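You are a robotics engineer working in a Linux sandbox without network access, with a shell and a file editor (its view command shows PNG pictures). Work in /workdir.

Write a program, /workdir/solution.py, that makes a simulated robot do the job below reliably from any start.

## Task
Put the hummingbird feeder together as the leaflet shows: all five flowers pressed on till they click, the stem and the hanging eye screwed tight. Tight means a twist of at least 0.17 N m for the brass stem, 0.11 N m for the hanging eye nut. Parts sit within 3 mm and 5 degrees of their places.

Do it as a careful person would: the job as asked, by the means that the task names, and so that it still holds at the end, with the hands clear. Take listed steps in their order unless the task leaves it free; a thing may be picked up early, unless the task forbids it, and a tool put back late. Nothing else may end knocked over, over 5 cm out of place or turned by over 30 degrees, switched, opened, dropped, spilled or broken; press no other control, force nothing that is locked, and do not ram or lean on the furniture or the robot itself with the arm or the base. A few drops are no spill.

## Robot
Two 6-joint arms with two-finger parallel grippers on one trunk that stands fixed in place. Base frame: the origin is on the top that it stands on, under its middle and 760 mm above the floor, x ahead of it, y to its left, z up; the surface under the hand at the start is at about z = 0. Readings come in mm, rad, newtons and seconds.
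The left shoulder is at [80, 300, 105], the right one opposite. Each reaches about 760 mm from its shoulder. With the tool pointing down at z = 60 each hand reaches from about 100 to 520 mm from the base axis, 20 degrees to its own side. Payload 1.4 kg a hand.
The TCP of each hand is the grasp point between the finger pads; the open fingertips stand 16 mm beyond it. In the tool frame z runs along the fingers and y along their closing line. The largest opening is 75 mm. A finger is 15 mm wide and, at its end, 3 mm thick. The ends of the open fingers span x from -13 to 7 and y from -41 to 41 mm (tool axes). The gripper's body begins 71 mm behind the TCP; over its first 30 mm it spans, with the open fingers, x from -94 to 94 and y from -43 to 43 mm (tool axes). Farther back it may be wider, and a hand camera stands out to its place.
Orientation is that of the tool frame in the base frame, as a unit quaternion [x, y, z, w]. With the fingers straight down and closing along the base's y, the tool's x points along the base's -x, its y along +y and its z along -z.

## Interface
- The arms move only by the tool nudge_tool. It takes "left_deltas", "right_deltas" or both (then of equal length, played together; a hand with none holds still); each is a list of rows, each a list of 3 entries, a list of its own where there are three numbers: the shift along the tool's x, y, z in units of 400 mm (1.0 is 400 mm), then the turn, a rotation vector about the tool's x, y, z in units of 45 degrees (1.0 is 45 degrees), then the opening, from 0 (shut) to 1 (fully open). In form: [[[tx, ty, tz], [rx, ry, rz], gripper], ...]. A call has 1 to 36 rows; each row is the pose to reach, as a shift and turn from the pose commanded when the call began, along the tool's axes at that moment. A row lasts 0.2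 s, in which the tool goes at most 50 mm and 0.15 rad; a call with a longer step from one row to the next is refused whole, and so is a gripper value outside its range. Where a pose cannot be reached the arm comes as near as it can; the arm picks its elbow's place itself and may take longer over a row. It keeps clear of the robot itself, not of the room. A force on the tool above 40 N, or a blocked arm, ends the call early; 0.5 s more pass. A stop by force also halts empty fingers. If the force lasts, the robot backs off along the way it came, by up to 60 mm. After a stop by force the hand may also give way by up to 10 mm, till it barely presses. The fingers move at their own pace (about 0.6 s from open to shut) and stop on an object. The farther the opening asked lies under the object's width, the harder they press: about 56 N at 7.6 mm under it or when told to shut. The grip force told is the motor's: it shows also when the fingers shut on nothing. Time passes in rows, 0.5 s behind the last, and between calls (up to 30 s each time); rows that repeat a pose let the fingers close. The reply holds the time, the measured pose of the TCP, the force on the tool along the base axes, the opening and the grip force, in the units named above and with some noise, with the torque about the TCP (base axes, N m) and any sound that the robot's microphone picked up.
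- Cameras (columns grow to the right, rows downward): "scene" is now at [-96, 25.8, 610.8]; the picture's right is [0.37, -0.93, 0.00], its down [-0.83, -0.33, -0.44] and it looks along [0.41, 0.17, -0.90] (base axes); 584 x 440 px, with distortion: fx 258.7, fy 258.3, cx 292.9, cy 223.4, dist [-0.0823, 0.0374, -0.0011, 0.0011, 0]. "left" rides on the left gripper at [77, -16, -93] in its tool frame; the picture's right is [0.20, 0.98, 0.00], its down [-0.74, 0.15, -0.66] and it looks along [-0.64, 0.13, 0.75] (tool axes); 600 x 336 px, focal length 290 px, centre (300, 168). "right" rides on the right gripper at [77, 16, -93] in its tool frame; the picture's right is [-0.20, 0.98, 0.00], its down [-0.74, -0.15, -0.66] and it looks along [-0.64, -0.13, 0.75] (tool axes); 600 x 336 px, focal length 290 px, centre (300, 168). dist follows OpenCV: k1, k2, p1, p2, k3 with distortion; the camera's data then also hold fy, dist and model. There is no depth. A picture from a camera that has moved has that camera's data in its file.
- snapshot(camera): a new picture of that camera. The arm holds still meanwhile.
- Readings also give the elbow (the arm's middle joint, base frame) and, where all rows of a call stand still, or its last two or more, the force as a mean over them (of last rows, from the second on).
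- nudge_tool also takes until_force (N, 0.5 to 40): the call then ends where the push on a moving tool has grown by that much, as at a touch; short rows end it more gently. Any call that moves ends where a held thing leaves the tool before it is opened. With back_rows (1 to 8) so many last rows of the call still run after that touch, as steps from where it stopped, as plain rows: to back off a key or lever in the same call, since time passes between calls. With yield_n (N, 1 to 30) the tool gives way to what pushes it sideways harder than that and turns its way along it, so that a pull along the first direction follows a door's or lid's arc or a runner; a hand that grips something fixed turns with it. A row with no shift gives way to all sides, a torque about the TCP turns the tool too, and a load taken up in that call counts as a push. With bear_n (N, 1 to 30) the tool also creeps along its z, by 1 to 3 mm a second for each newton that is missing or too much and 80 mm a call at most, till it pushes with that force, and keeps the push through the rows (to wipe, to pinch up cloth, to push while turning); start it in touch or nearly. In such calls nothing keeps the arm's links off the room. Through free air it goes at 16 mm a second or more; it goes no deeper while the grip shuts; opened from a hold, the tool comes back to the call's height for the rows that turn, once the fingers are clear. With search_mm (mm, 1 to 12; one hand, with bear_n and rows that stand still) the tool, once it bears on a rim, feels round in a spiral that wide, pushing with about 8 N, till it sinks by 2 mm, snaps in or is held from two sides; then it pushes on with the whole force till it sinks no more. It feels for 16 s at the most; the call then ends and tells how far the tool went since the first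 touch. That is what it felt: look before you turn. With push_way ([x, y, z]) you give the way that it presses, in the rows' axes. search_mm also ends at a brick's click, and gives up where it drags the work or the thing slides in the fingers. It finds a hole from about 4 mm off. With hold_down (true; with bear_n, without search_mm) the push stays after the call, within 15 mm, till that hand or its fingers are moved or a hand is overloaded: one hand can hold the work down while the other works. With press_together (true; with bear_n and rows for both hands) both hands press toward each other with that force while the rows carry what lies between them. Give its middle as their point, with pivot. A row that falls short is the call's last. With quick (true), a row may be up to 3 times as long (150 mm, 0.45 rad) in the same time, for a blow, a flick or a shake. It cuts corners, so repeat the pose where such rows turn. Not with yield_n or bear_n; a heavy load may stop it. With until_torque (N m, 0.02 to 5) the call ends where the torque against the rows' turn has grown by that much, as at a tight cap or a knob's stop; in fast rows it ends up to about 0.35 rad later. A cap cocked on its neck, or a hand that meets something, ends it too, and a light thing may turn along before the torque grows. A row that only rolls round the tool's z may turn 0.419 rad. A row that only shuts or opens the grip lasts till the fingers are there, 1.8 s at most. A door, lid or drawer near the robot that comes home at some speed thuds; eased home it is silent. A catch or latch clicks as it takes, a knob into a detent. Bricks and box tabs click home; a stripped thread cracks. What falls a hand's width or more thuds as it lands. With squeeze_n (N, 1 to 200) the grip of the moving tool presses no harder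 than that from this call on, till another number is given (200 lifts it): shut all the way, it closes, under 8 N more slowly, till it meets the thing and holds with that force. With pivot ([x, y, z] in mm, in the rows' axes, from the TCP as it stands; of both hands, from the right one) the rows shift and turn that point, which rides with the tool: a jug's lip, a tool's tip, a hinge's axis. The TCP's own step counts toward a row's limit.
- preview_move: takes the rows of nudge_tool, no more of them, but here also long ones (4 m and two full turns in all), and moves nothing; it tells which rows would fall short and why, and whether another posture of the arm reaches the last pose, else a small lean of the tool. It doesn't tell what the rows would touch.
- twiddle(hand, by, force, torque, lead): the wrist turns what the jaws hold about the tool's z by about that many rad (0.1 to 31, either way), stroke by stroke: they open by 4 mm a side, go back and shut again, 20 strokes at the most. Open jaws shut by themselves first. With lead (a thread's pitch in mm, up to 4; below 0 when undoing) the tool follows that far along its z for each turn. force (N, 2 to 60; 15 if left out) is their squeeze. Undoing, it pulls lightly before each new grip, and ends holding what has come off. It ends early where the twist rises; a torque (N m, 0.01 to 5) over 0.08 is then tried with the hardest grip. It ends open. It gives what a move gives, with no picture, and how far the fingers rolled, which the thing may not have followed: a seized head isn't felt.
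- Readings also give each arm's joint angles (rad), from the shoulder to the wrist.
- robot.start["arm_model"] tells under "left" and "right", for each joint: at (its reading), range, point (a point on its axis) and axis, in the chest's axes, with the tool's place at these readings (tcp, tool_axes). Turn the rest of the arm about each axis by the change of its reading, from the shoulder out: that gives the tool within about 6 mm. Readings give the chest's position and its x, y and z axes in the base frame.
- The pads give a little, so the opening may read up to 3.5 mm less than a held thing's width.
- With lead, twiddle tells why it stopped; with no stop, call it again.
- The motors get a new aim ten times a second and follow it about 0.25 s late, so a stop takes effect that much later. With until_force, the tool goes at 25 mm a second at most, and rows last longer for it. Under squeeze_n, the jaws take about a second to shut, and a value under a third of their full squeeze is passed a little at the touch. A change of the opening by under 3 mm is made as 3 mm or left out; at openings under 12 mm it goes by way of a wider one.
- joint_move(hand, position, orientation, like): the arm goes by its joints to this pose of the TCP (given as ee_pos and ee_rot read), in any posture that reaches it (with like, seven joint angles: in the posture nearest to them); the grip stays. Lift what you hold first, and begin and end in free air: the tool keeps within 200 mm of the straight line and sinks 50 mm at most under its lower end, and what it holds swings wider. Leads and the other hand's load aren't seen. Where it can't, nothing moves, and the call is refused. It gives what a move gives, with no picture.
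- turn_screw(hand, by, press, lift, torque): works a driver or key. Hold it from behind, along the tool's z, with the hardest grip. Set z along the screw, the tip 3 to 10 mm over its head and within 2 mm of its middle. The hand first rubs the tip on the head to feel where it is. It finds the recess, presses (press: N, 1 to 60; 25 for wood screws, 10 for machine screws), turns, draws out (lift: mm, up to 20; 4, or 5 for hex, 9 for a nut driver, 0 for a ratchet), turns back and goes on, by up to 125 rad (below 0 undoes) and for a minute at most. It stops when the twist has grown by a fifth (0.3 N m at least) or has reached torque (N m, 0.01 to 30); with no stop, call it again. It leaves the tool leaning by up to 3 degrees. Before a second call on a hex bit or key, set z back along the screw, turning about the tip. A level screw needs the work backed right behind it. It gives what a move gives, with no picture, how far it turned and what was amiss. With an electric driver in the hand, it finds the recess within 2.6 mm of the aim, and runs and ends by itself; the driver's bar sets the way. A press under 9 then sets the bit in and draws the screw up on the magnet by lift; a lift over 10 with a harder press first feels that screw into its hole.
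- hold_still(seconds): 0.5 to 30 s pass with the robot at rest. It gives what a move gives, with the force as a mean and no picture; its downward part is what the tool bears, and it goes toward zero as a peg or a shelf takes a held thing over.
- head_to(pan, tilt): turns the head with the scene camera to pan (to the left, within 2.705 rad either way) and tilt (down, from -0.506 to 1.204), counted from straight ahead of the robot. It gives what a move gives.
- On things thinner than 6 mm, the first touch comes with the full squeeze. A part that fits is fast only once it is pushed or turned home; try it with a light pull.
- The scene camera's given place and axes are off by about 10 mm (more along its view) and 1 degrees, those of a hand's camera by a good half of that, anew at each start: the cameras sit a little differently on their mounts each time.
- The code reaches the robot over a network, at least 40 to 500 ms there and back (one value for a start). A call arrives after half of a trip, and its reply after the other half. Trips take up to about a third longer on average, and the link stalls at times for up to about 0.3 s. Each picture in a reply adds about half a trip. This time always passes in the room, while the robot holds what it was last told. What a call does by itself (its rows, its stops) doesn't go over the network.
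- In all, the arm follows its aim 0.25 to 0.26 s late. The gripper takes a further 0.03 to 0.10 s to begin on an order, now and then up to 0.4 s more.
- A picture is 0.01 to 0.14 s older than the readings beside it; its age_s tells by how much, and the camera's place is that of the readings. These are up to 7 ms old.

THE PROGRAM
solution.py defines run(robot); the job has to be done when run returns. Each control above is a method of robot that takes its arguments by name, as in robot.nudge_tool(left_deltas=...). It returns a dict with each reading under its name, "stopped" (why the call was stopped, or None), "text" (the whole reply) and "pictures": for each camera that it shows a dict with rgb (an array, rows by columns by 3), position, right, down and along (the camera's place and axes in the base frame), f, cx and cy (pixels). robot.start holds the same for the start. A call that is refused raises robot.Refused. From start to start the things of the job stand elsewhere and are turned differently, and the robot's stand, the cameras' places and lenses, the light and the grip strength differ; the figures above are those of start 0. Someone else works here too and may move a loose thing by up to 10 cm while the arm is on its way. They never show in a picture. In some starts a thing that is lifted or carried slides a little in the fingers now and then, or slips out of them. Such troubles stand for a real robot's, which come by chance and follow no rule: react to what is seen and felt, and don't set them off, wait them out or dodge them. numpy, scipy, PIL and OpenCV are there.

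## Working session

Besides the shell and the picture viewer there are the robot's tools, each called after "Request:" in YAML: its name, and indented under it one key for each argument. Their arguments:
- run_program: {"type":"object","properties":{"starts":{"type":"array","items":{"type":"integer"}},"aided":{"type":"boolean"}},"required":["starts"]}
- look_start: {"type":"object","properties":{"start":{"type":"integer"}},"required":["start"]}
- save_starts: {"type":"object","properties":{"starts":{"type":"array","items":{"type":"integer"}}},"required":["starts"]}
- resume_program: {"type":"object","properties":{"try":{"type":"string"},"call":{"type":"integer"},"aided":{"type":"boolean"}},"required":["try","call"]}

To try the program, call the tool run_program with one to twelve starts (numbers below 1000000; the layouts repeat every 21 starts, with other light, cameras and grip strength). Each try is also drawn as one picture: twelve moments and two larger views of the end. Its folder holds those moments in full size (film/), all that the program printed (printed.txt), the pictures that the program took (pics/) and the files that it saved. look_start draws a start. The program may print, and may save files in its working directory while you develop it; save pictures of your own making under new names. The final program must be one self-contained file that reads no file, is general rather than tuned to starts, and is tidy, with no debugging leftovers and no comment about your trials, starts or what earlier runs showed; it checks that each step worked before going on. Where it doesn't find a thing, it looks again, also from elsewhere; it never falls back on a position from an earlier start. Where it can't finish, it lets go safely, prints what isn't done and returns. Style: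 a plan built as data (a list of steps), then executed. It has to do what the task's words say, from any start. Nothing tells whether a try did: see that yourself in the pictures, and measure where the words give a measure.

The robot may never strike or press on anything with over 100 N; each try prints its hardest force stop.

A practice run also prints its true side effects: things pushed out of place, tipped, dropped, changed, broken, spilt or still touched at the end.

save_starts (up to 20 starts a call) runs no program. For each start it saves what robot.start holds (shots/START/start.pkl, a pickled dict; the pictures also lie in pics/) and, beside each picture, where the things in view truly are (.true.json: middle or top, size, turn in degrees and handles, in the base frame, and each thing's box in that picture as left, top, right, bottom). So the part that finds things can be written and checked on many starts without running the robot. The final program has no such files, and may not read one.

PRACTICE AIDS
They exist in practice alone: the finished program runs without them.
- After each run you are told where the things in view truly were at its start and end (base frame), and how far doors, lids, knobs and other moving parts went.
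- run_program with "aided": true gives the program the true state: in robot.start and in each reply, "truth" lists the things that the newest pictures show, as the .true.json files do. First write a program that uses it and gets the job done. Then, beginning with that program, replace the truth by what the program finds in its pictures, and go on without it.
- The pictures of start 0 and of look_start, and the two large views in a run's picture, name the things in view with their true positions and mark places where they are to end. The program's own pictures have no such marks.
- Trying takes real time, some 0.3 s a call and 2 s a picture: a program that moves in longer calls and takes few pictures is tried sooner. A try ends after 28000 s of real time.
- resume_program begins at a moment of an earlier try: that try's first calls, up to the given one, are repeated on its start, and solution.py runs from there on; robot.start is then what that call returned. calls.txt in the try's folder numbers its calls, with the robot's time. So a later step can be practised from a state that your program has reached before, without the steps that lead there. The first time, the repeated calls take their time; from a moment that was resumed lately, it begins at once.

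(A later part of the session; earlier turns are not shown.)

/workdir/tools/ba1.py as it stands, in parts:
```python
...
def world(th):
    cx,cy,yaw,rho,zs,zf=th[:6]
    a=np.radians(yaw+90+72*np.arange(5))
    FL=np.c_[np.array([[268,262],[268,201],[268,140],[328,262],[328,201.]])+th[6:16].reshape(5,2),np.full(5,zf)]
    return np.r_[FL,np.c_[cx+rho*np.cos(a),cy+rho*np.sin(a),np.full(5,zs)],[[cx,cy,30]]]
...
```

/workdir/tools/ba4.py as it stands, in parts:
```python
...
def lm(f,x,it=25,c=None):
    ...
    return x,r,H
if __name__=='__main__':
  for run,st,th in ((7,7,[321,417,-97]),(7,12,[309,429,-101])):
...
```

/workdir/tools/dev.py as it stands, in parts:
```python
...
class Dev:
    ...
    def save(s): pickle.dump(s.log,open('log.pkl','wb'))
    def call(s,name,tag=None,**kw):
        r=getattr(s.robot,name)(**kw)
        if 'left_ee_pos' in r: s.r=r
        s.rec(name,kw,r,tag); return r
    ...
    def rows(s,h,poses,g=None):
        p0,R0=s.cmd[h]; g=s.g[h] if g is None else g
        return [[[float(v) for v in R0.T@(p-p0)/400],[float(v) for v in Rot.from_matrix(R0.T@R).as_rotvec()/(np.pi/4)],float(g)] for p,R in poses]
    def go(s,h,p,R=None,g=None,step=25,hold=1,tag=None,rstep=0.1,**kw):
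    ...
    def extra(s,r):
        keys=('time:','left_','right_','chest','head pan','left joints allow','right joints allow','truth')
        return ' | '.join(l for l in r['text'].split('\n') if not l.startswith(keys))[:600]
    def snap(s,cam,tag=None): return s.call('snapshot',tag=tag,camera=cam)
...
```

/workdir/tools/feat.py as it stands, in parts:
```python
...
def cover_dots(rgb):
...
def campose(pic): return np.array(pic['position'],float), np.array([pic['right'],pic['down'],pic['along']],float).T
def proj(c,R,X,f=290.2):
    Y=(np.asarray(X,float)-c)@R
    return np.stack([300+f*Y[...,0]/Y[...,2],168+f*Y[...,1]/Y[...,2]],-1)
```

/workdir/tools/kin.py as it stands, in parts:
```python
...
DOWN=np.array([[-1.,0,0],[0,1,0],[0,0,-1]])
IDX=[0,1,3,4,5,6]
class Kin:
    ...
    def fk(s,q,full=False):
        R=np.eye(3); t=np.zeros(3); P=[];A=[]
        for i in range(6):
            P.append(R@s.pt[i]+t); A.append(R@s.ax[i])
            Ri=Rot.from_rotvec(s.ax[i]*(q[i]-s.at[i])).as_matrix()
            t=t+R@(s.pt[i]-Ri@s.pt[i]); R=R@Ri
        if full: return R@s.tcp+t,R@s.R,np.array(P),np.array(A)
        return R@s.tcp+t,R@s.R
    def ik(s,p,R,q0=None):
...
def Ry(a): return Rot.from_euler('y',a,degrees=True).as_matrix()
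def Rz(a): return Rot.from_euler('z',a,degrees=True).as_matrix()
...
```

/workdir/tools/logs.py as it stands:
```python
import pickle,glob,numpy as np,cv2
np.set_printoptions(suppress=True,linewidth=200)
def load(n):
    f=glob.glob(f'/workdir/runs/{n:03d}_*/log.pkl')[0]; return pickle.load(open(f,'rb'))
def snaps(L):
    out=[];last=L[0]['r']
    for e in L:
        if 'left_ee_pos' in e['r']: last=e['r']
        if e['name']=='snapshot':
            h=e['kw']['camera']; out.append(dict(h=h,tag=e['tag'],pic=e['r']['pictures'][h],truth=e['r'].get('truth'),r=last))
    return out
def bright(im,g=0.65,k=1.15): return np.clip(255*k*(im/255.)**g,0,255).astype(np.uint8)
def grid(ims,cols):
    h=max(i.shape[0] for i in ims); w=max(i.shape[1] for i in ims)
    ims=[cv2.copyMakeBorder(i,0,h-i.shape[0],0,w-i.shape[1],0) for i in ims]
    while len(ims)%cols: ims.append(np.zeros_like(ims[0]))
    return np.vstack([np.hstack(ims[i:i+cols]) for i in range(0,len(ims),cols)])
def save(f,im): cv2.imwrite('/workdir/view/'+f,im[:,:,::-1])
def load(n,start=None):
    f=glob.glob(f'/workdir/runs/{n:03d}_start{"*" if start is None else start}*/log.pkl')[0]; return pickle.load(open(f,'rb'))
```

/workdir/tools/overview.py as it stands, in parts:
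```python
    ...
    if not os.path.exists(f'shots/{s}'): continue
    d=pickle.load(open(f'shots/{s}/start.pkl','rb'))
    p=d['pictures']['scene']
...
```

View /workdir/view/a.png

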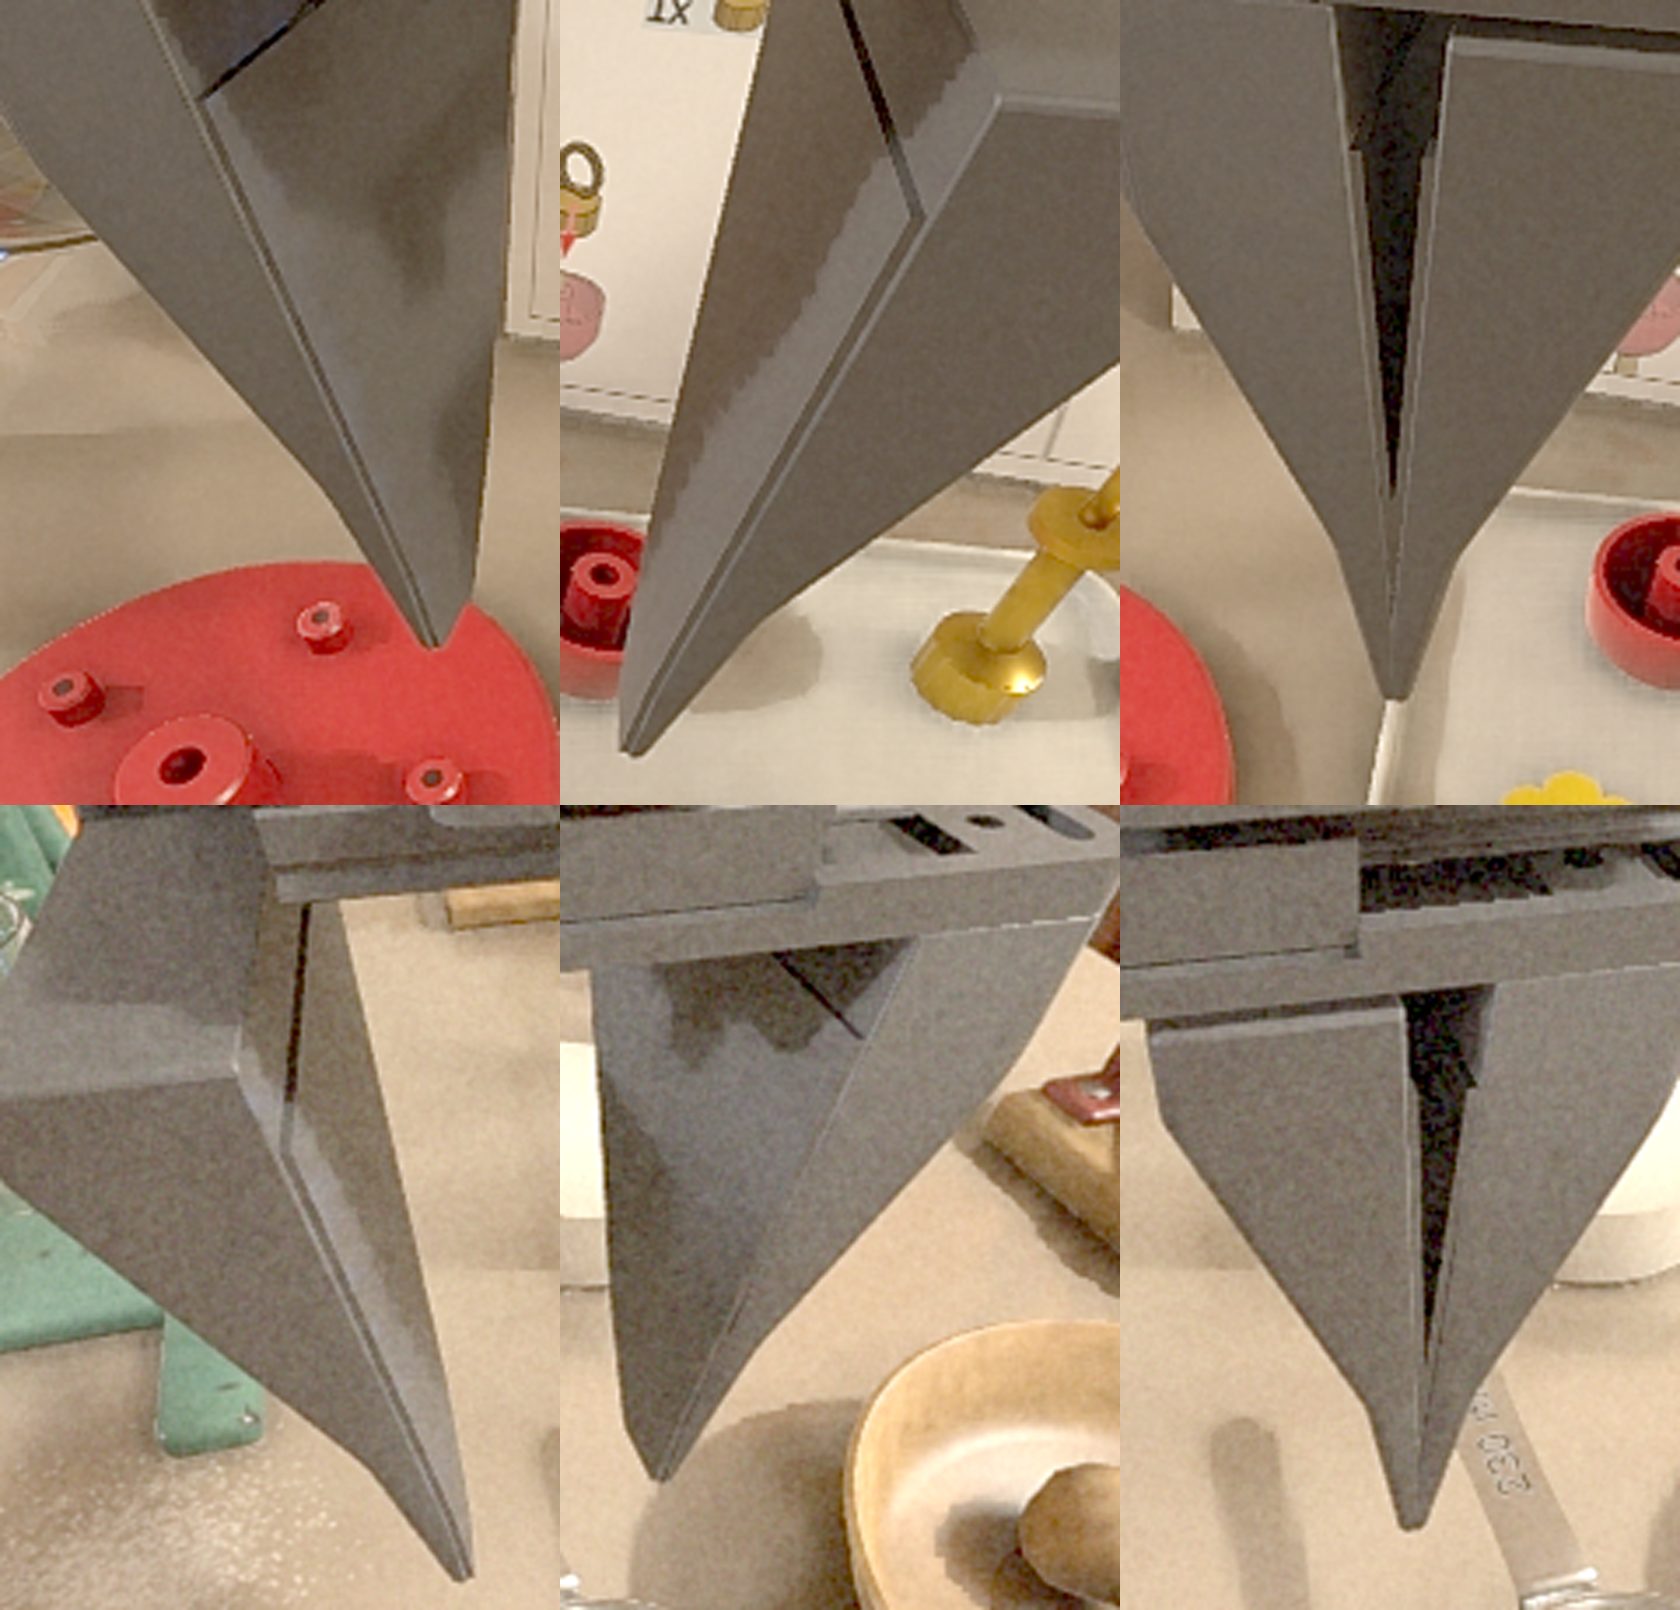

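```bash
cd /workdir; cat > solution.py <<'E'
import sys; sys.path.insert(0,'/workdir/tools')
from dev import *
def run(robot):
    d=Dev(robot)
    try: main(d)
    finally: d.save()
def main(d):
    L='left'; R='right'
    d.go(L,[260,290,140],DOWN)
    d.go(R,[260,-280,140],DOWN)
    d.go(R,[200,-150,150],Rz(90)@Ry(-45)@DOWN,g=1)
    d.go(L,[200,20,100],Rz(0)@DOWN); d.snap(R,'side')
    d.go(R,[200,-110,150],Rz(90)@Ry(-45)@DOWN,g=1)
    d.go(L,[200,20,140],Rz(0)@DOWN); d.snap(R,'side')
    d.go(L,[200,20,140],g=0,hold=3); d.snap(R,'side')
    d.go(R,[200,-170,150],Rz(90)@Ry(-45)@DOWN,g=1); d.snap(R,'side')
    d.go(L,[200,20,140],Rz(-90)@DOWN,g=1); d.snap(R,'front')
    d.go(L,[200,20,140],g=0.3,hold=3); d.snap(R,'front')
    d.go(L,[200,20,140],Rz(-180)@DOWN); d.snap(R,'side')
E
```

```text
(no output)
```

Request:
run_program:
  starts: [7]

```text
start 7: the program ran to its end; ended at 27 s after 18 calls; force stops 0; side effects: none; picture: runs/008_start7/film.png
truly, at the start (base frame, mm): feeder basin middle [344.0, -86.0, 35.0], turned -89.0 degrees; feeder cover middle [321.0, 417.0, 15.0], turned -97.0 degrees; ant moat cup middle [400.0, 237.0, 18.0], turned -90.0 degrees; yellow flower port middle [268.0, 262.0, 13.0], turned 0.0 degrees; yellow flower port middle [268.0, 201.0, 13.0], turned 0.0 degrees; yellow flower port middle [268.0, 140.0, 13.0], turned 0.0 degrees; yellow flower port middle [328.0, 262.0, 13.0], turned 0.0 degrees; yellow flower port middle [328.0, 201.0, 13.0], turned 0.0 degrees; brass stem middle [400.0, 142.0, 53.0], turned 0.0 degrees; hanging eye nut middle [330.0, 140.0, 24.0], turned 0.0 degrees; cup of rice middle [340.0, -330.0, 26.0], turned 0.0 degrees; tray of feeder parts middle [340.0, 202.0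, 8.0], turned -90.0 degrees; cream jug middle [500.0, -420.0, 73.0], turned -160.0 degrees; hummingbird feeder leaflet middle [589.0, 190.0, 133.0], turned -97.0 degrees; walnut middle [298.0, -459.0, 23.0], turned -150.0 degrees; walnut middle [334.0, -480.0, 23.0], turned 90.0 degrees
truly, at the end (base frame, mm): feeder basin middle [344.0, -86.0, 35.0], turned -89.0 degrees; feeder cover middle [321.0, 417.0, 15.0], turned -97.0 degrees; ant moat cup middle [400.0, 237.0, 18.0], turned -90.0 degrees; yellow flower port middle [268.0, 262.0, 13.0], turned 0.0 degrees; yellow flower port middle [268.0, 201.0, 13.0], turned 0.0 degrees; yellow flower port middle [268.0, 140.0, 13.0], turned 0.0 degrees; yellow flower port middle [328.0, 262.0, 13.0], turned 0.0 degrees; yellow flower port middle [328.0, 201.0, 13.0], turned 0.0 degrees; brass stem middle [400.0, 142.0, 53.0], turned 0.0 degrees; hanging eye nut middle [330.0, 140.0, 24.0], turned 0.0 degrees; cup of rice middle [340.0, -330.0, 26.0], turned 0.0 degrees; tray of feeder parts middle [340.0, 202.0, 8.0], turned -90.0 degrees; walnut middle [298.0, -459.0, 23.0], turned -150.0 degrees; nut bowl middle [310.0, -480.0, 21.0], turned 0.0 degrees; walnut middle [334.0, -480.0, 23.0], turned 90.0 degrees; walnut middle [298.0, -501.0, 23.0], turned -30.0 degrees
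```

```bash
cd /workdir; cat > /tmp/a.py <<'E'
import sys; sys.path.insert(0,'/workdir/tools')
from logs import *; from feat import *; from kin import *
S=snaps(load(8))
ims=[]
for i in (0,2,3,4,5,6):
    s=S[i]; im=cv2.resize(bright(s['pic']['rgb'],0.5,1.2)[:,130:470],None,fx=1.8,fy=1.8,interpolation=cv2.INTER_CUBIC); c,R=campose(s['pic'])
    p=np.array(s['r']['left_ee_pos']); T=Rot.from_quat(s['r']['left_ee_rot']).as_matrix()
    for P in ([0,0,0],[0,0,16],[20,0,0],[94,0,-71],[-94,0,-71],[77,-16,-93]):
        u=(proj(c,R,p+T@P)-[130,0])*1.8; cv2.drawMarker(im,(int(u[0]),int(u[1])),(0,255,0),0,9)
    ims.append(im[::-1,::-1])
save('a.png',grid(ims,3))
E
python3 /tmp/a.py
```

```text
(no output)
```

View /workdir/view/a.png

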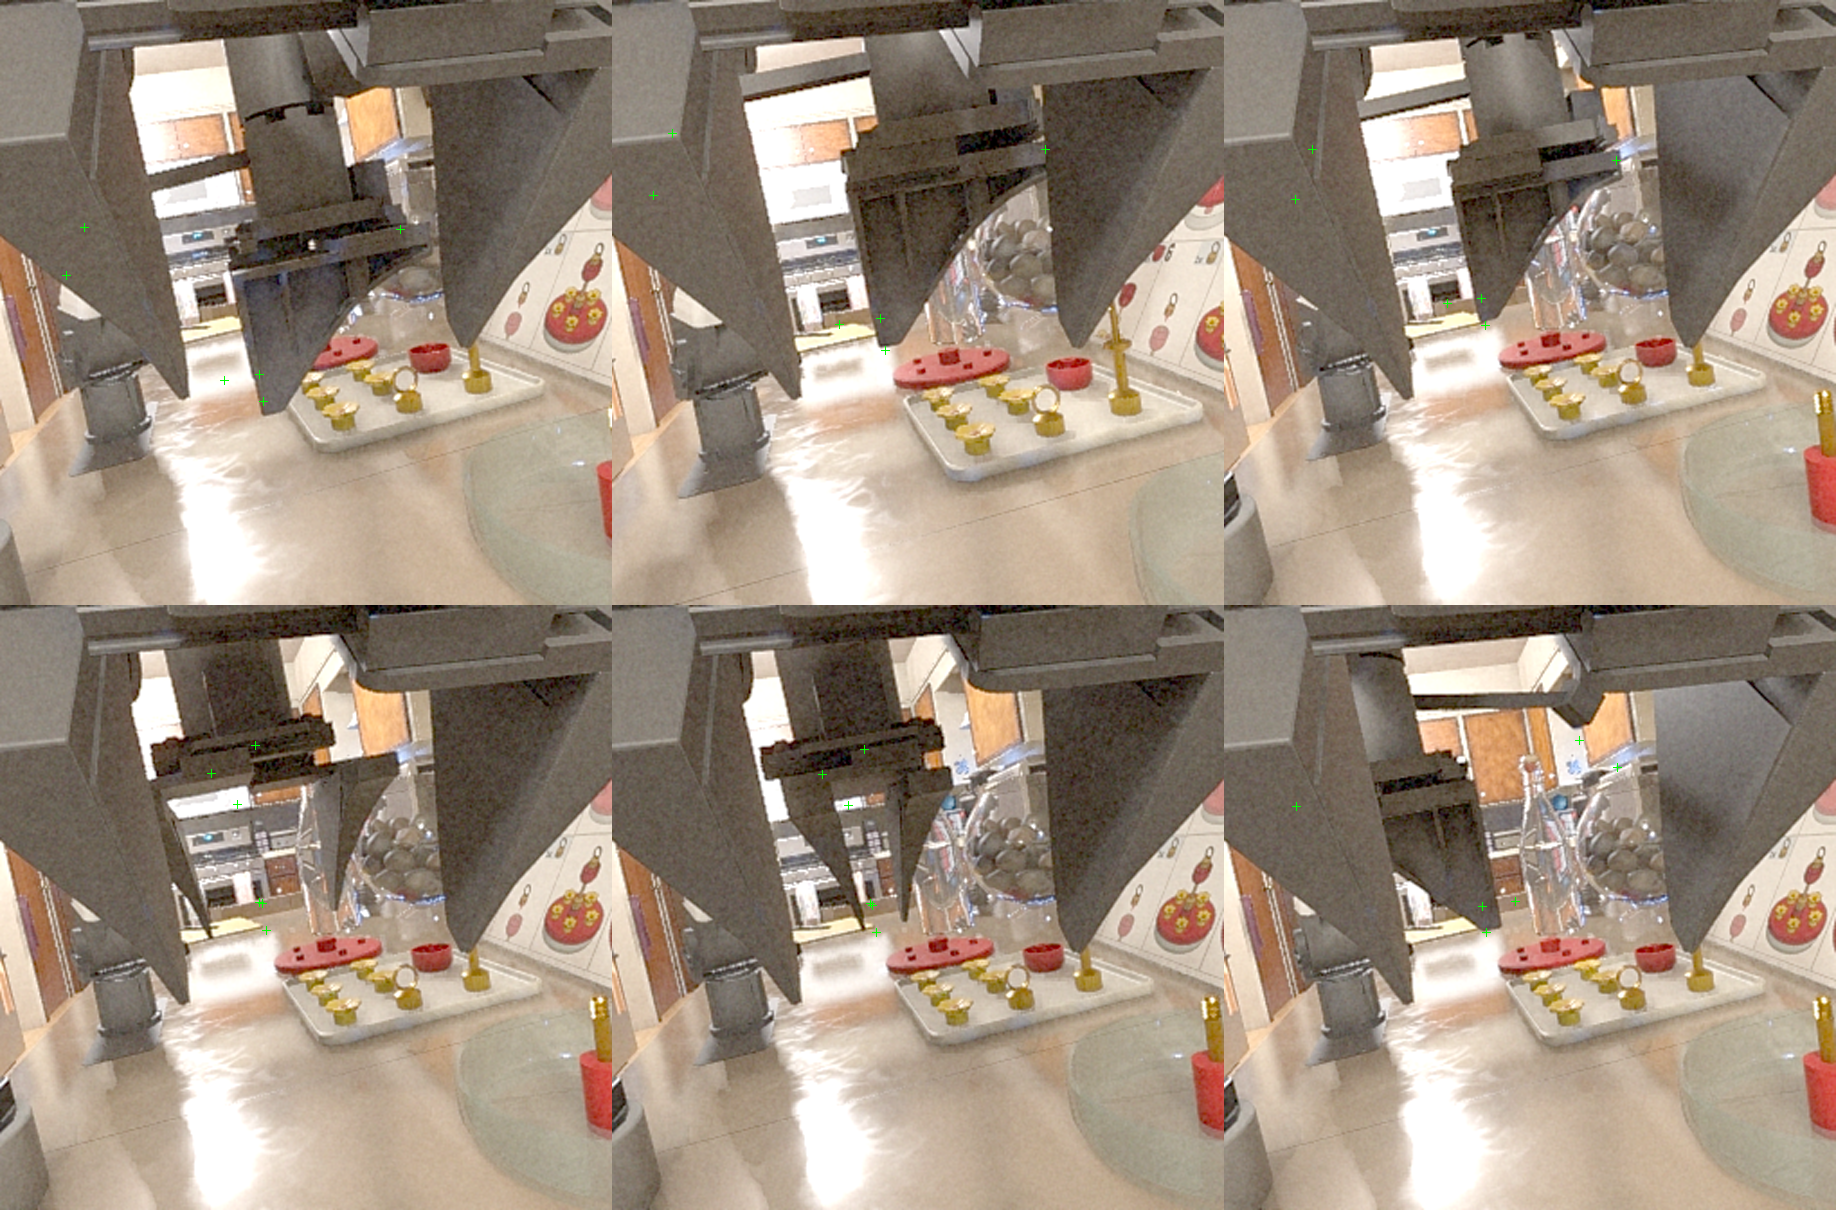

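```bash
cd /workdir; cat > tools/fing.py <<'E'
import sys; sys.path.insert(0,'/workdir/tools')
from ba4 import *
def sample(img,P): return cv2.remap(img,P[...,0].astype(np.float32),P[...,1].astype(np.float32),cv2.INTER_LINEAR,borderMode=cv2.BORDER_REPLICATE)
def edges(img,P,N,reach):
    t=np.arange(-reach-1,reach+1.01,0.5); v=sample(img,P[:,None]+N[:,None]*t[None,:,None])
    g=v[:,2:]-v[:,:-2]; g=g[:,:-2]*.25+g[:,1:-1]*.5+g[:,2:]*.25; t=t[2:-2]; k=np.clip(g.argmax(1),1,len(t)-2); i=np.arange(len(P))
    a,b,c=g[i,k-1],g[i,k],g[i,k+1]; ok=(b>=a)&(b>=c)
    return t[k]+0.5*np.clip(0.5*(a-c)/np.minimum(a-2*b+c,-1e-9),-.5,.5),b*ok
def mount(pic,r,h):
    c,R=campose(pic); p=np.array(r[h+'_ee_pos']); T=Rot.from_quat(r[h+'_ee_rot']).as_matrix(); return T.T@(c-p),T.T@R
if __name__=='__main__':
    for h in ('left','right'):
        M=[]
        for s in range(21):
            d=pickle.load(open(f'shots/{s}/start.pkl','rb')); c,R=mount(d['pictures'][h],d,h); M.append(np.r_[c,R.T.ravel()])
        M=np.array(M); print(h,M.mean(0).round(4),M.std(0).round(4))
    c=np.array([77,-16,-93.]); R=np.array([[0.20,0.98,0],[-.74,.15,-.66],[-.64,.13,.75]]).T
    S=snaps(load(6)); c,R=mount(S[0]['pic'],S[0]['r'],'left')
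    def ray(x,y): return R@np.array([(599-x-299.5)/288.3,(335-y-167.5)/288.3,1])
    def z(x0,X,Y): return (x0+X/3.5-.36,Y/3.5-.36)
    for name,a,b,cl in (('tipout',z(90,420,643),z(370,642-560,752),z(220,1383-1120,697)),('knee',z(90,325,490),z(370,770-560,615),z(220,1336-1120,548))):
        A,B,C=ray(*a),ray(*b),ray(*cl)
        def f(p):
            P=[np.array([p[0],37.5+p[1],p[2]]),np.array([p[0],-37.5-p[1],p[2]]),np.array([p[0],p[1],p[2]])]
            return np.concatenate([np.cross(Q-c-[0,p[3],0],D/np.linalg.norm(D)) for Q,D in zip(P,(A,B,C))])
        r=least_squares(f,[7,3,10,0]); print(name,r.x.round(1),r.cost)
    for name,a,y in (('tipin',z(90,443,647),37.5),('tipfar',z(90,475,590),37.5),('far',z(90,518,0),39),('farmid',z(90,495,350),38)):
        D=ray(*a); print(name,(c+D*(y-c[1])/D[1]).round(1))
    D=ray(*z(90,0,120)); print('up',(c+D*(9-c[0])/D[0]).round(1))
E
python3 tools/fing.py
```

```text
left [ 77.5724 -15.811  -92.2081   0.2023   0.9793   0.0003  -0.7382   0.1527  -0.6571  -0.6435   0.1327   0.7538] [0.5933 0.5394 0.2103 0.0011 0.0002 0.0015 0.0009 0.0015 0.001  0.0009 0.0012 0.0009]
right [ 77.3012  15.9295 -92.7017  -0.2033   0.9791  -0.0001  -0.7384  -0.1533  -0.6567  -0.643   -0.1334   0.7542] [0.5645 0.6177 0.1814 0.0012 0.0002 0.0016 0.0009 0.0015 0.001  0.0009 0.0014 0.0009]
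tipout [11.   1.   6.1  0.6] 0.05210681511349121
knee [ 10.7   6.1 -18.7   1.2] 0.2911284364203971
tipin [ 7.5 37.5 11. ]
tipfar [-3.2 37.5 11.9]
far [-51.8  39.  -45. ]
farmid [-24.4  38.  -12.2]
up [  9.   59.7 -55. ]
```

```bash
cd /workdir; cat > tools/fing2.py <<'E'
import sys; sys.path.insert(0,'/workdir/tools')
from fing import *
CAM={'left':(np.array([77.4,-15.9,-92.6]),np.array([[0.2028,0.9792,0],[-.7383,.153,-.6569],[-.6433,.133,.754]]).T)}
CAM['right']=(np.array([77.4,15.9,-92.6]),np.array([[-0.2028,0.9792,0],[-.7383,-.153,-.6569],[-.6433,-.133,.754]]).T)
# vertices: tip out, knee, upper out, tip in near, tip in far, far upper
V0=np.array([[7,1.5,12],[7,6.1,-14],[7,21,-50],[7,0,12],[-3.5,0,12],[-40,0.5,-31.]])
SEG=[(0,1,8),(1,2,10),(3,4,3),(4,5,14)]
def contour(V,w):
    P=[];D=[];sgn=[]
    for s in (1,-1):
        W=(V+[0,w/2,0])*[1,s,1]
        for k,(a,b,n) in enumerate(SEG):
            if k>=2 and w<60: continue
            if k==2 and False: continue
            t=(np.arange(n)+0.8)/(n+0.6); P.append(W[a]+t[:,None]*(W[b]-W[a])); D.append(np.tile((W[b]-W[a])*s*(1 if k<2 else -1),(n,1)))
    return np.concatenate(P),np.concatenate(D)
def pjm(P,h,m):
    c,R=CAM[h]; Y=((P-c)@R-m[:3])@Rot.from_rotvec(np.radians(m[3:6])).as_matrix()
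    return np.array([299.5,167.5])+(290.2+m[6])*Y[:,:2]/Y[:,2:]
def normals(P,D,h,m):
    u=pjm(P,h,m); t=pjm(P+D*1e-3,h,m)-u; t/=np.linalg.norm(t,axis=1)[:,None]; return u,np.c_[t[:,1],-t[:,0]]*SG
SG=1
SIG=np.array([4,4,7,.6,.6,.6,2.])
def score(rgb): return np.log(cv2.GaussianBlur(rgb[...,0].astype(np.float32),(0,0),0.6)+25)
def fitmount(views,h,V):
    best=None; imgs=[score(rgb) for rgb,w in views]; C=[contour(V,w) for rgb,w in views]
    sm=[cv2.GaussianBlur(i,(0,0),1.5) for i in imgs]
    for dz in np.arange(-20,21,4):
        m=np.zeros(7); m[2]=dz; UN=[normals(P,D,h,m) for P,D in C]; c,R=CAM[h]
        g=np.stack(np.meshgrid(np.arange(-12,12.1,1),np.arange(-12,12.1,1)),-1).reshape(-1,2); tot=0
        for im,(P,D),(u,n) in zip(sm,C,UN):
            z=((P-c)@R)[:,2]-dz; U=u[None]-g[:,None]*290/z[None,:,None]
            tot=tot+np.clip(sample(im,U+n*2)-sample(im,U-n*2),-.1,0.25).sum(1)
        k=tot.argmax()
        if best is None or tot[k]>best[0]: best=(tot[k],np.r_[g[k],dz,0,0,0,0])
    m=best[1]
    for reach in (6,4,2,2):
        T=[]
        for im,(P,D) in zip(imgs,C):
            u,n=normals(P,D,h,m); d,s=edges(im,u,n,reach); T.append((u+n*d[:,None],n,s>0.04))
        def res(m): return np.concatenate([((pjm(P,h,m)-t)*n).sum(1)*ok for (P,D),(t,n,ok) in zip(C,T)]+[0.3*m/SIG])
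        m,r,H=lm(res,m,c=0.5,it=6)
    return m,T,np.median(np.abs(r[:-7]))
if __name__=='__main__':
    cams=[]
    for s in range(21):
        d=pickle.load(open(f'shots/{s}/start.pkl','rb'))
        for h in ('left','right'): cams.append((h,[(d['pictures'][h]['rgb'],75.)]))
    S=snaps(load(6))
    cams[14]=('left',[(s['pic']['rgb'],s['r']['left_opening']) for s in S[:6]]); cams[15]=('right',[(s['pic']['rgb'],s['r']['right_opening']) for s in S[6:10]])
    V=V0.copy()
    P,D=contour(V,75); u,n=normals(P,D,'left',np.zeros(7))
    if n[0,0]<0: SG=-1
    for it in range(3):
        F=[fitmount(v,h,V) for h,v in cams]
        good=[k for k in range(42) if F[k][2]<0.6]
        print(len(good),np.round([f[2] for f in F],2))
        free=[(0,0),(0,1),(0,2),(1,0),(1,1),(1,2),(2,0),(2,1),(4,0),(5,0),(5,1)]
        def mk(x):
            W=V.copy()
            for k,(a,b) in enumerate(free): W[a,b]+=x[k]
            W[3,0]=W[0,0]; W[3,2]=W[4,2]=W[0,2]; return W
        def res(x):
            W=mk(x); out=[x[:11]*0.02]
            for i,k in enumerate(good):
                m=x[11+7*i:18+7*i]; h=cams[k][0]
                for (rgb,w),(t,n,ok) in zip(cams[k][1],F[k][1]):
                    P,D=contour(W,w); out.append(((pjm(P,h,m)-t)*n).sum(1)*ok)
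                out.append(0.3*m/SIG)
            return np.concatenate(out)
        x,r,H=lm(res,np.r_[np.zeros(11),np.concatenate([F[k][0] for k in good])],c=0.4,it=5)
        V=mk(x); print(V.round(2).tolist()); M=x[11:].reshape(-1,7); print('mean',M.mean(0).round(2),'sd',M.std(0).round(2))
    F=[fitmount(v,h,V) for h,v in cams]; print(np.round([f[2] for f in F],2),F[14][0].round(2),F[15][0].round(2),F[24][0].round(2)); ims=[]
    for k in (0,1,14,15,24,25):
        h,v=cams[k]; im=bright(v[0][0]).copy(); P,D=contour(V,75)
        for u in pjm(P,h,F[k][0]): cv2.circle(im,(round(u[0]),round(u[1])),1,(0,255,0))
        ims.append(im[::-1,::-1])
    save('a.png',grid(ims,3))
E
time python3 tools/fing2.py
```

```text
42 [0.18 0.21 0.27 0.29 0.2  0.24 0.26 0.28 0.22 0.34 0.24 0.33 0.28 0.28 0.33 0.5  0.26 0.26 0.24 0.23 0.23 0.27 0.23 0.29 0.27 0.34 0.19 0.27 0.16 0.3  0.28 0.26 0.24 0.26 0.29 0.27 0.2  0.28 0.36
 0.26 0.29 0.25]
[[7.17, 2.77, 13.67], [7.36, 7.4, -12.92], [7.84, 22.46, -50.0], [7.17, 0.0, 13.67], [-4.92, 0.0, 13.67], [-44.75, 1.92, -31.0]]
mean [-0.35 -0.1  -0.25 -0.02  0.19 -0.02 -2.21] sd [3.38 3.98 6.77 0.32 0.59 0.43 3.78]
42 [0.12 0.12 0.14 0.13 0.12 0.12 0.14 0.08 0.1  0.17 0.11 0.09 0.13 0.1  0.12 0.1  0.11 0.12 0.13 0.13 0.1  0.09 0.14 0.15 0.14 0.14 0.1  0.1  0.2  0.15 0.1  0.13 0.13 0.16 0.18 0.1  0.17 0.12 0.15
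 0.09 0.13 0.13]
[[6.25, 3.11, 14.59], [6.59, 7.56, -11.8], [7.14, 23.09, -50.0], [6.25, 0.0, 14.59], [-5.8, 0.0, 14.59], [-47.32, 2.43, -31.0]]
mean [-0.34 -0.14 -0.2   0.04  0.19 -0.01 -0.  ] sd [3.39 3.97 6.98 0.31 0.63 0.43 2.9 ]
42 [0.12 0.1  0.09 0.1  0.12 0.09 0.15 0.11 0.11 0.1  0.1  0.07 0.08 0.09 0.12 0.11 0.14 0.08 0.15 0.09 0.12 0.07 0.13 0.11 0.14 0.11 0.1  0.09 0.16 0.15 0.13 0.11 0.1  0.13 0.14 0.11 0.18 0.08 0.12
 0.11 0.12 0.15]
[[6.18, 3.12, 14.61], [6.53, 7.57, -11.75], [7.0, 23.16, -50.0], [6.18, 0.0, 14.61], [-5.92, 0.0, 14.61], [-47.68, 2.52, -31.0]]
mean [-0.26 -0.09 -0.17  0.06  0.16 -0.01  0.03] sd [3.42 3.97 6.97 0.3  0.66 0.42 2.89]
[0.12 0.09 0.11 0.12 0.13 0.11 0.16 0.09 0.11 0.11 0.11 0.06 0.09 0.08 0.12 0.12 0.15 0.08 0.14 0.12 0.12 0.08 0.13 0.12 0.14 0.11 0.1  0.1  0.15 0.16 0.14 0.11 0.09 0.15 0.13 0.1  0.17 0.09 0.11
 0.12 0.11 0.16] [ 1.18 -1.3   4.73  0.31 -0.34 -0.03 -4.11] [  4.97   2.61  -6.78  -0.03   0.21   0.16 -10.21] [ 0.69  2.53 -7.57 -0.56 -0.97  0.1   3.24]
real	0m24.356s
user	0m25.924s
sys	0m0.176s
```

View /workdir/view/a.png

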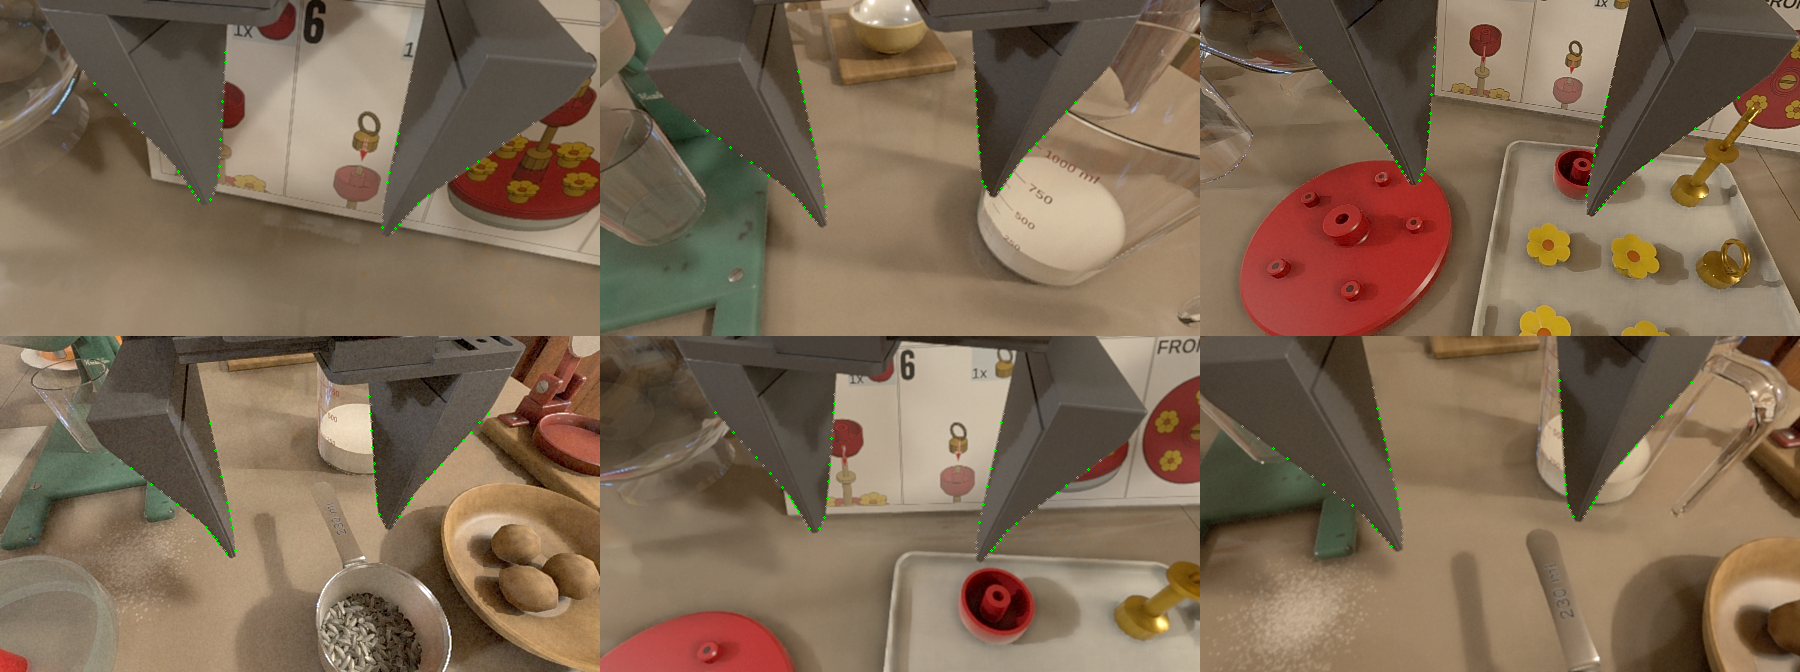

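```bash
cd /workdir; cat > solution.py <<'E'
import sys; sys.path.insert(0,'/workdir/tools')
from dev import *
from kin import IDX
def run(robot):
    d=Dev(robot)
    try: main(d)
    finally: d.save()
def main(d):
    L='left'; K=d.kin[L]; rng=np.random.default_rng(0)
    p0=np.array([290,405,75.]); R0=Rz(25)@DOWN
    d.go(L,[290,405,120],R0)
    qt=Rot.from_matrix(R0).as_quat()
    d.call('joint_move',hand=L,position=list(p0),orientation=[float(v) for v in qt],tag='jm'); d.cmd[L]=(p0,R0)
    def play(qs,tag,qd):
        poses=[K.fk(q) for q in qs]; rows=d.rows(L,poses); d.cmd[L]=poses[-1]
        r=d.call('nudge_tool',tag=(tag,qd),left_deltas=rows); return r
    def qr(): return np.array(d.r['left_joint angles'])[IDX]
    D=np.array([5,8,9,6.5,6,7.5])*1e-3
    pat=np.array([1,1,-1,0,1,1.])
    for k in range(10):
        p=p0+rng.uniform(-1,1,3)*[12,12,4]; qd=K.ik(p,R0,qr())[0]
        for mode in ('ff','d2','d1','dw'):
            qa=K.ik(p+np.r_[rng.uniform(-6,6,2),20],R0,qd)[0]; play([qa],'away',qa); q=qr()
            if mode=='ff':
                qs=[q+(qd-q)*t+np.sign(qd-q)*D*(np.abs(qd-q)>0.001) for t in (.25,.5,.75,1,1)]
                play(qs,mode,qd); d.snap(L,mode)
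                for j in range(3):
                    q=qr(); e=qd-q; mv=np.abs(e)>0.0012
                    play([np.where(mv,qd+np.sign(e)*D,q)]*2,'ff%d'%j,qd)
                continue
            if mode=='d2': qs=[qd+D*np.array([1,1,-1,1,1,1.])*a for a in (1.8,1.8,-1.6,-1.6,1.4,1.4,-1.2,-1.2,1,1,-.8,-.8,.5,.5,0)]
            if mode=='d1': qs=[qd+D*np.array([1,1,-1,1,1,1.])*a for a in (2.4,-2.2,2,-1.8,1.6,-1.4,1.3,-1.2,1.1,-1,.9,-.8,.7,-.5,0)]
            if mode=='dw': qs=[qd+D*np.array([1,1,1,1,1,1.])*a for a in (2.4,-2.2,2,-1.8,1.6,-1.4,1.3,-1.2,1.1,-1,.9,-.8,.7,-.5,0)]
            play([qd]+qs,mode,qd)
            if mode!='dw': d.snap(L,mode)
E
cat > /tmp/a.py <<'E'
import sys; sys.path.insert(0,'/workdir/tools')
from logs import *; from kin import *
L=load(9); K=Kin(L[0]['r'],'left')
for mode in ('ff','ff0','ff1','ff2','d2','d1','dw'):
    E=[e for e in L if e['name']=='nudge_tool' and isinstance(e['tag'],tuple) and e['tag'][0]==mode]
    dq=np.array([np.array(e['r']['left_joint angles'])[IDX]-e['tag'][1] for e in E])*1e3
    dp=np.array([np.array(e['r']['left_ee_pos'])-K.fk(e['tag'][1])[0] for e in E])
    print(mode,'dq mean',dq.mean(0).round(1),'sd',dq.std(0).round(1),'dp mean',dp.mean(0).round(2),'sd',dp.std(0).round(2))
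E
```

```text
(no output)
```

Request:
run_program:
  starts: [7]
  aided: true

```text
start 7: the program ran to its end; ended at 196 s after 142 calls; force stops 0; side effects: none; picture: runs/009_start7/film.png
truly, at the start (base frame, mm): feeder basin middle [344.0, -86.0, 35.0], turned -89.0 degrees; feeder cover middle [321.0, 417.0, 15.0], turned -97.0 degrees; ant moat cup middle [400.0, 237.0, 18.0], turned -90.0 degrees; yellow flower port middle [268.0, 262.0, 13.0], turned 0.0 degrees; yellow flower port middle [268.0, 201.0, 13.0], turned 0.0 degrees; yellow flower port middle [268.0, 140.0, 13.0], turned 0.0 degrees; yellow flower port middle [328.0, 262.0, 13.0], turned 0.0 degrees; yellow flower port middle [328.0, 201.0, 13.0], turned 0.0 degrees; brass stem middle [400.0, 142.0, 53.0], turned 0.0 degrees; hanging eye nut middle [330.0, 140.0, 24.0], turned 0.0 degrees; cup of rice middle [340.0, -330.0, 26.0], turned 0.0 degrees; tray of feeder parts middle [340.0, 202.0, 8.0], turned -90.0 degrees; cream jug middle [500.0, -420.0, 73.0], turned -160.0 degrees; hummingbird feeder leaflet middle [589.0, 190.0, 133.0], turned -97.0 degrees; walnut middle [298.0, -459.0, 23.0], turned -150.0 degrees; walnut middle [334.0, -480.0, 23.0], turned 90.0 degrees
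truly, at the end (base frame, mm): feeder basin middle [344.0, -86.0, 35.0], turned -89.0 degrees; feeder cover middle [321.0, 417.0, 15.0], turned -97.0 degrees; ant moat cup middle [400.0, 237.0, 18.0], turned -90.0 degrees; yellow flower port middle [268.0, 262.0, 13.0], turned 0.0 degrees; yellow flower port middle [268.0, 201.0, 13.0], turned 0.0 degrees; yellow flower port middle [268.0, 140.0, 13.0], turned 0.0 degrees; yellow flower port middle [328.0, 262.0, 13.0], turned 0.0 degrees; yellow flower port middle [328.0, 201.0, 13.0], turned 0.0 degrees; brass stem middle [400.0, 142.0, 53.0], turned 0.0 degrees; hanging eye nut middle [330.0, 140.0, 24.0], turned 0.0 degrees; cup of rice middle [340.0, -330.0, 26.0], turned 0.0 degrees; cream jug middle [500.0, -420.0, 73.0], turned -160.0 degrees; walnut middle [298.0, -459.0, 23.0], turned -150.0 degrees; walnut middle [334.0, -480.0, 23.0], turned 90.0 degrees; tray of feeder parts middle [340.0, 202.0, 8.0], turned -90.0 degrees; nut bowl middle [310.0, -480.0, 21.0], turned 0.0 degrees
```

```bash
cd /workdir; python3 /tmp/a.py
```

```text
ff dq mean [ 0.3  3.  -0.6  3.  -1.5  1. ] sd [2.2 2.2 2.9 2.8 1.7 2.3] dp mean [-0.21 -0.64 -0.32] sd [0.24 0.65 0.88]
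ff0 dq mean [ 0.3  1.7 -0.4  1.6  1.3 -1.3] sd [2.  2.3 1.6 1.4 2.  1.7] dp mean [-0.43 -0.04 -0.35] sd [0.52 0.47 0.48]
ff1 dq mean [-0.2  1.7 -0.7  1.5 -1.7  0.4] sd [1.9 2.3 2.  1.4 2.1 1.4] dp mean [-0.16 -0.3  -0.29] sd [0.4  0.45 0.49]
ff2 dq mean [ 0.9  1.5 -0.1  1.   1.5 -0.7] sd [2.  2.4 1.4 2.7 1.2 1.2] dp mean [-0.18 -0.19 -0.38] sd [0.49 0.67 0.35]
d2 dq mean [ 0.2  1.   2.  -0.2  1.2 -0.3] sd [1.5 1.8 1.4 2.1 1.1 1.4] dp mean [-0.65 -0.22 -0.74] sd [0.6  0.36 0.33]
d1 dq mean [ 0.7  2.  -0.3  0.1  0.5  0.1] sd [1.1 1.6 1.6 1.4 0.8 1.4] dp mean [ 0.08 -0.13 -0.47] sd [0.37 0.32 0.25]
dw dq mean [ 0.7  2.  -1.9  2.8  1.1 -0.7] sd [1.7 2.9 2.7 1.4 1.  1.9] dp mean [-0.18 -0.2  -0.04] sd [0.61 0.67 0.36]
```

```bash
cd /workdir; cat > /tmp/a.py <<'E'
import sys; sys.path.insert(0,'/workdir/tools')
from ba4 import *
L=load(9); K=Kin(L[0]['r'],'left'); S=snaps(L); X=world(np.r_[321,417,-96.6,51,20.5,18.5,np.zeros(10)])[5:]
out={}
for s in S:
    c,R=campose(s['pic']); D=feat.cover_dots(s['pic']['rgb']); P=proj(c,R,X); idx=[];uv=[]
    for j in range(6):
        d=np.linalg.norm(D[:,:2]-P[j],axis=1)
        if d.min()<20: idx.append(j); uv.append(D[d.argmin(),:2])
    uv=np.array(uv); I=np.array([288.3,299.5,167.5,0]); p=np.array(s['r']['left_ee_pos'])
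    def res(x):
        Q=Rot.from_rotvec(np.radians([0.6,-0.2,x[3]])).as_matrix(); return (pj(p+Q@(c-p)+x[:3],Q@R,X[idx],I)-uv).ravel()
    x,r,H=lm(res,np.zeros(4),c=0.5)
    out.setdefault(s['tag'],[]).append(np.r_[x,len(idx),np.abs(r).max(),s['r']['left_ft_force'],s['pic']['age_s']])
for k,v in out.items(): v=np.array(v); print(k,'mean',v.mean(0).round(2),'sd',v.std(0).round(2))
print(np.array(out['ff']).round(2)); print(np.array(out['d1']).round(2))
E
python3 /tmp/a.py
```

```text
ff mean [-0.52  1.75 -4.77 -2.96  5.6   0.41  0.63  0.14  1.25  0.04] sd [0.34 0.72 0.2  0.12 0.49 0.11 1.39 1.   0.8  0.01]
d2 mean [-0.17  1.45 -4.85 -3.01  5.6   0.37 -1.36 -1.08 -0.9   0.03] sd [0.21 0.25 0.18 0.06 0.49 0.1  1.04 0.76 0.75 0.01]
d1 mean [-0.16  1.58 -4.82 -2.97  5.6   0.36 -0.67 -0.24 -0.31  0.04] sd [0.2  0.36 0.13 0.06 0.49 0.12 1.06 0.81 0.59 0.01]
[[-0.61  2.47 -4.7  -2.86  5.    0.25  1.    1.3   1.8   0.04]
 [-0.15  1.04 -4.88 -3.05  6.    0.42  3.    0.3   0.7   0.05]
 [-0.62  2.41 -4.57 -2.8   6.    0.44 -0.5  -0.1  -0.2   0.05]
 [-0.8   2.42 -4.75 -2.87  5.    0.5   2.2   2.1   2.4   0.03]
 [-0.41  0.9  -4.83 -3.07  6.    0.48  1.3  -0.5   1.1   0.04]
 [ 0.03  1.2  -5.18 -3.05  5.    0.26  1.   -1.    2.3   0.05]
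 [-1.23  2.56 -4.5  -2.8   6.    0.4  -2.   -0.8   0.8   0.04]
 [-0.38  1.4  -4.52 -3.12  6.    0.56 -0.2  -0.4   2.    0.04]
 [-0.26  0.71 -4.91 -3.1   6.    0.49  1.1  -0.7   0.6   0.03]
 [-0.73  2.38 -4.92 -2.84  5.    0.26 -0.6   1.2   1.    0.05]]
[[ 0.    1.61 -4.93 -3.03  5.    0.22  0.   -0.9   0.1   0.04]
 [-0.17  1.49 -4.69 -2.95  6.    0.4  -0.3   0.8  -0.6   0.02]
 [-0.42  2.09 -4.84 -2.86  6.    0.52 -2.7  -0.5  -0.7   0.04]
 [ 0.24  1.42 -4.84 -3.03  5.    0.22 -2.3  -1.2  -1.2   0.04]
 [-0.2   1.31 -4.66 -3.02  6.    0.39 -0.8  -1.5   0.    0.03]
 [-0.07  1.8  -5.03 -2.99  5.    0.39 -0.6   0.7  -1.    0.04]
 [-0.04  1.49 -4.95 -2.97  6.    0.38  0.    0.    0.2   0.02]
 [-0.38  1.46 -4.69 -2.9   6.    0.57  1.1   0.9   0.8   0.04]
 [-0.14  0.9  -4.63 -3.    6.    0.33 -0.2  -0.7  -0.7   0.05]
 [-0.43  2.19 -4.93 -2.91  5.    0.2  -0.9   0.    0.    0.03]]
```

```bash
cd /workdir; cat > solution.py <<'E'
import sys; sys.path.insert(0,'/workdir/tools')
from dev import *
from kin import IDX
def run(robot):
    d=Dev(robot)
    try: main(d)
    finally: d.save()
def main(d):
    L='left'; K=d.kin[L]
    d.go(L,[220,250,140],DOWN)
    for tilt,az in ((0,-60),(12,0)):
        R0=Rz(az)@Ry(-tilt)@DOWN; p0=np.array([180,40,40.])
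        d.go(L,p0+[0,0,60],R0,g=0)
        d.call('joint_move',hand=L,position=list(p0),orientation=[float(v) for v in Rot.from_matrix(R0).as_quat()],tag='jm'); d.cmd[L]=(p0,R0)
        for z in (25,20,16,12,8,4,0,-4): d.go(L,[180,40,z],hold=2,tag='press')
        for off in ([4,0,0],[-4,0,0],[0,4,0],[0,-4,0],[0,0,0]): d.go(L,np.array([180,40,-4])+off,hold=2,tag='press')
        for z in (4,12,20,30): d.go(L,[180,40,z],hold=2,tag='press')
    r=d.go(L,[180,40,0],step=2,until_force=6,tag='uf'); print(r['left_ee_pos'],r['left_ft_force'])
    r=d.go(L,d.cmd[L][0],hold=3,tag='still'); print(r['left_ee_pos'],r['left_ft_force'])
    r=d.go(L,d.cmd[L][0],hold=10,bear_n=15,tag='bear'); print(r['left_ee_pos'],r['left_ft_force'],d.extra(r))
    r=d.go(L,d.cmd[L][0],hold=3,tag='still'); print(r['left_ee_pos'],r['left_ft_force'])
    r=d.go(L,d.cmd[L][0]+[0,0,40],hold=3,tag='up'); print(r['left_ee_pos'],r['left_ft_force'],d.cmd[L][0])
E
cat > /tmp/a.py <<'E'
import sys; sys.path.insert(0,'/workdir/tools')
from logs import *; from kin import *
L=load(10); K=Kin(L[0]['r'],'left'); D=[];T=[];T2=[]
for e in L:
    if e['tag']!='press': continue
    r=e['r']; q=np.array(r['left_joint angles'])[IDX]; p,R,P,A=K.fk(q,True); qc=K.ik(*e['cmd']['left'],q)[0]
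    J=np.vstack([np.cross(A,p-P).T/1000,A.T]); tau=-J.T@np.r_[r['left_ft_force'],r['left_moment']]
    print(e['cmd']['left'][0],r['left_ee_pos'],r['left_ft_force'],r['left_moment'],(1e3*(qc-q)).round(0),tau.round(2)); D.append(qc-q); T.append(tau)
D=np.array(D);T=np.array(T)
for j in range(6): a=np.polyfit(D[:,j],T[:,j],1); print(j,a.round(2),(T[:,j]-np.polyval(a,D[:,j])).std().round(2))
E
```

```text
(no output)
```

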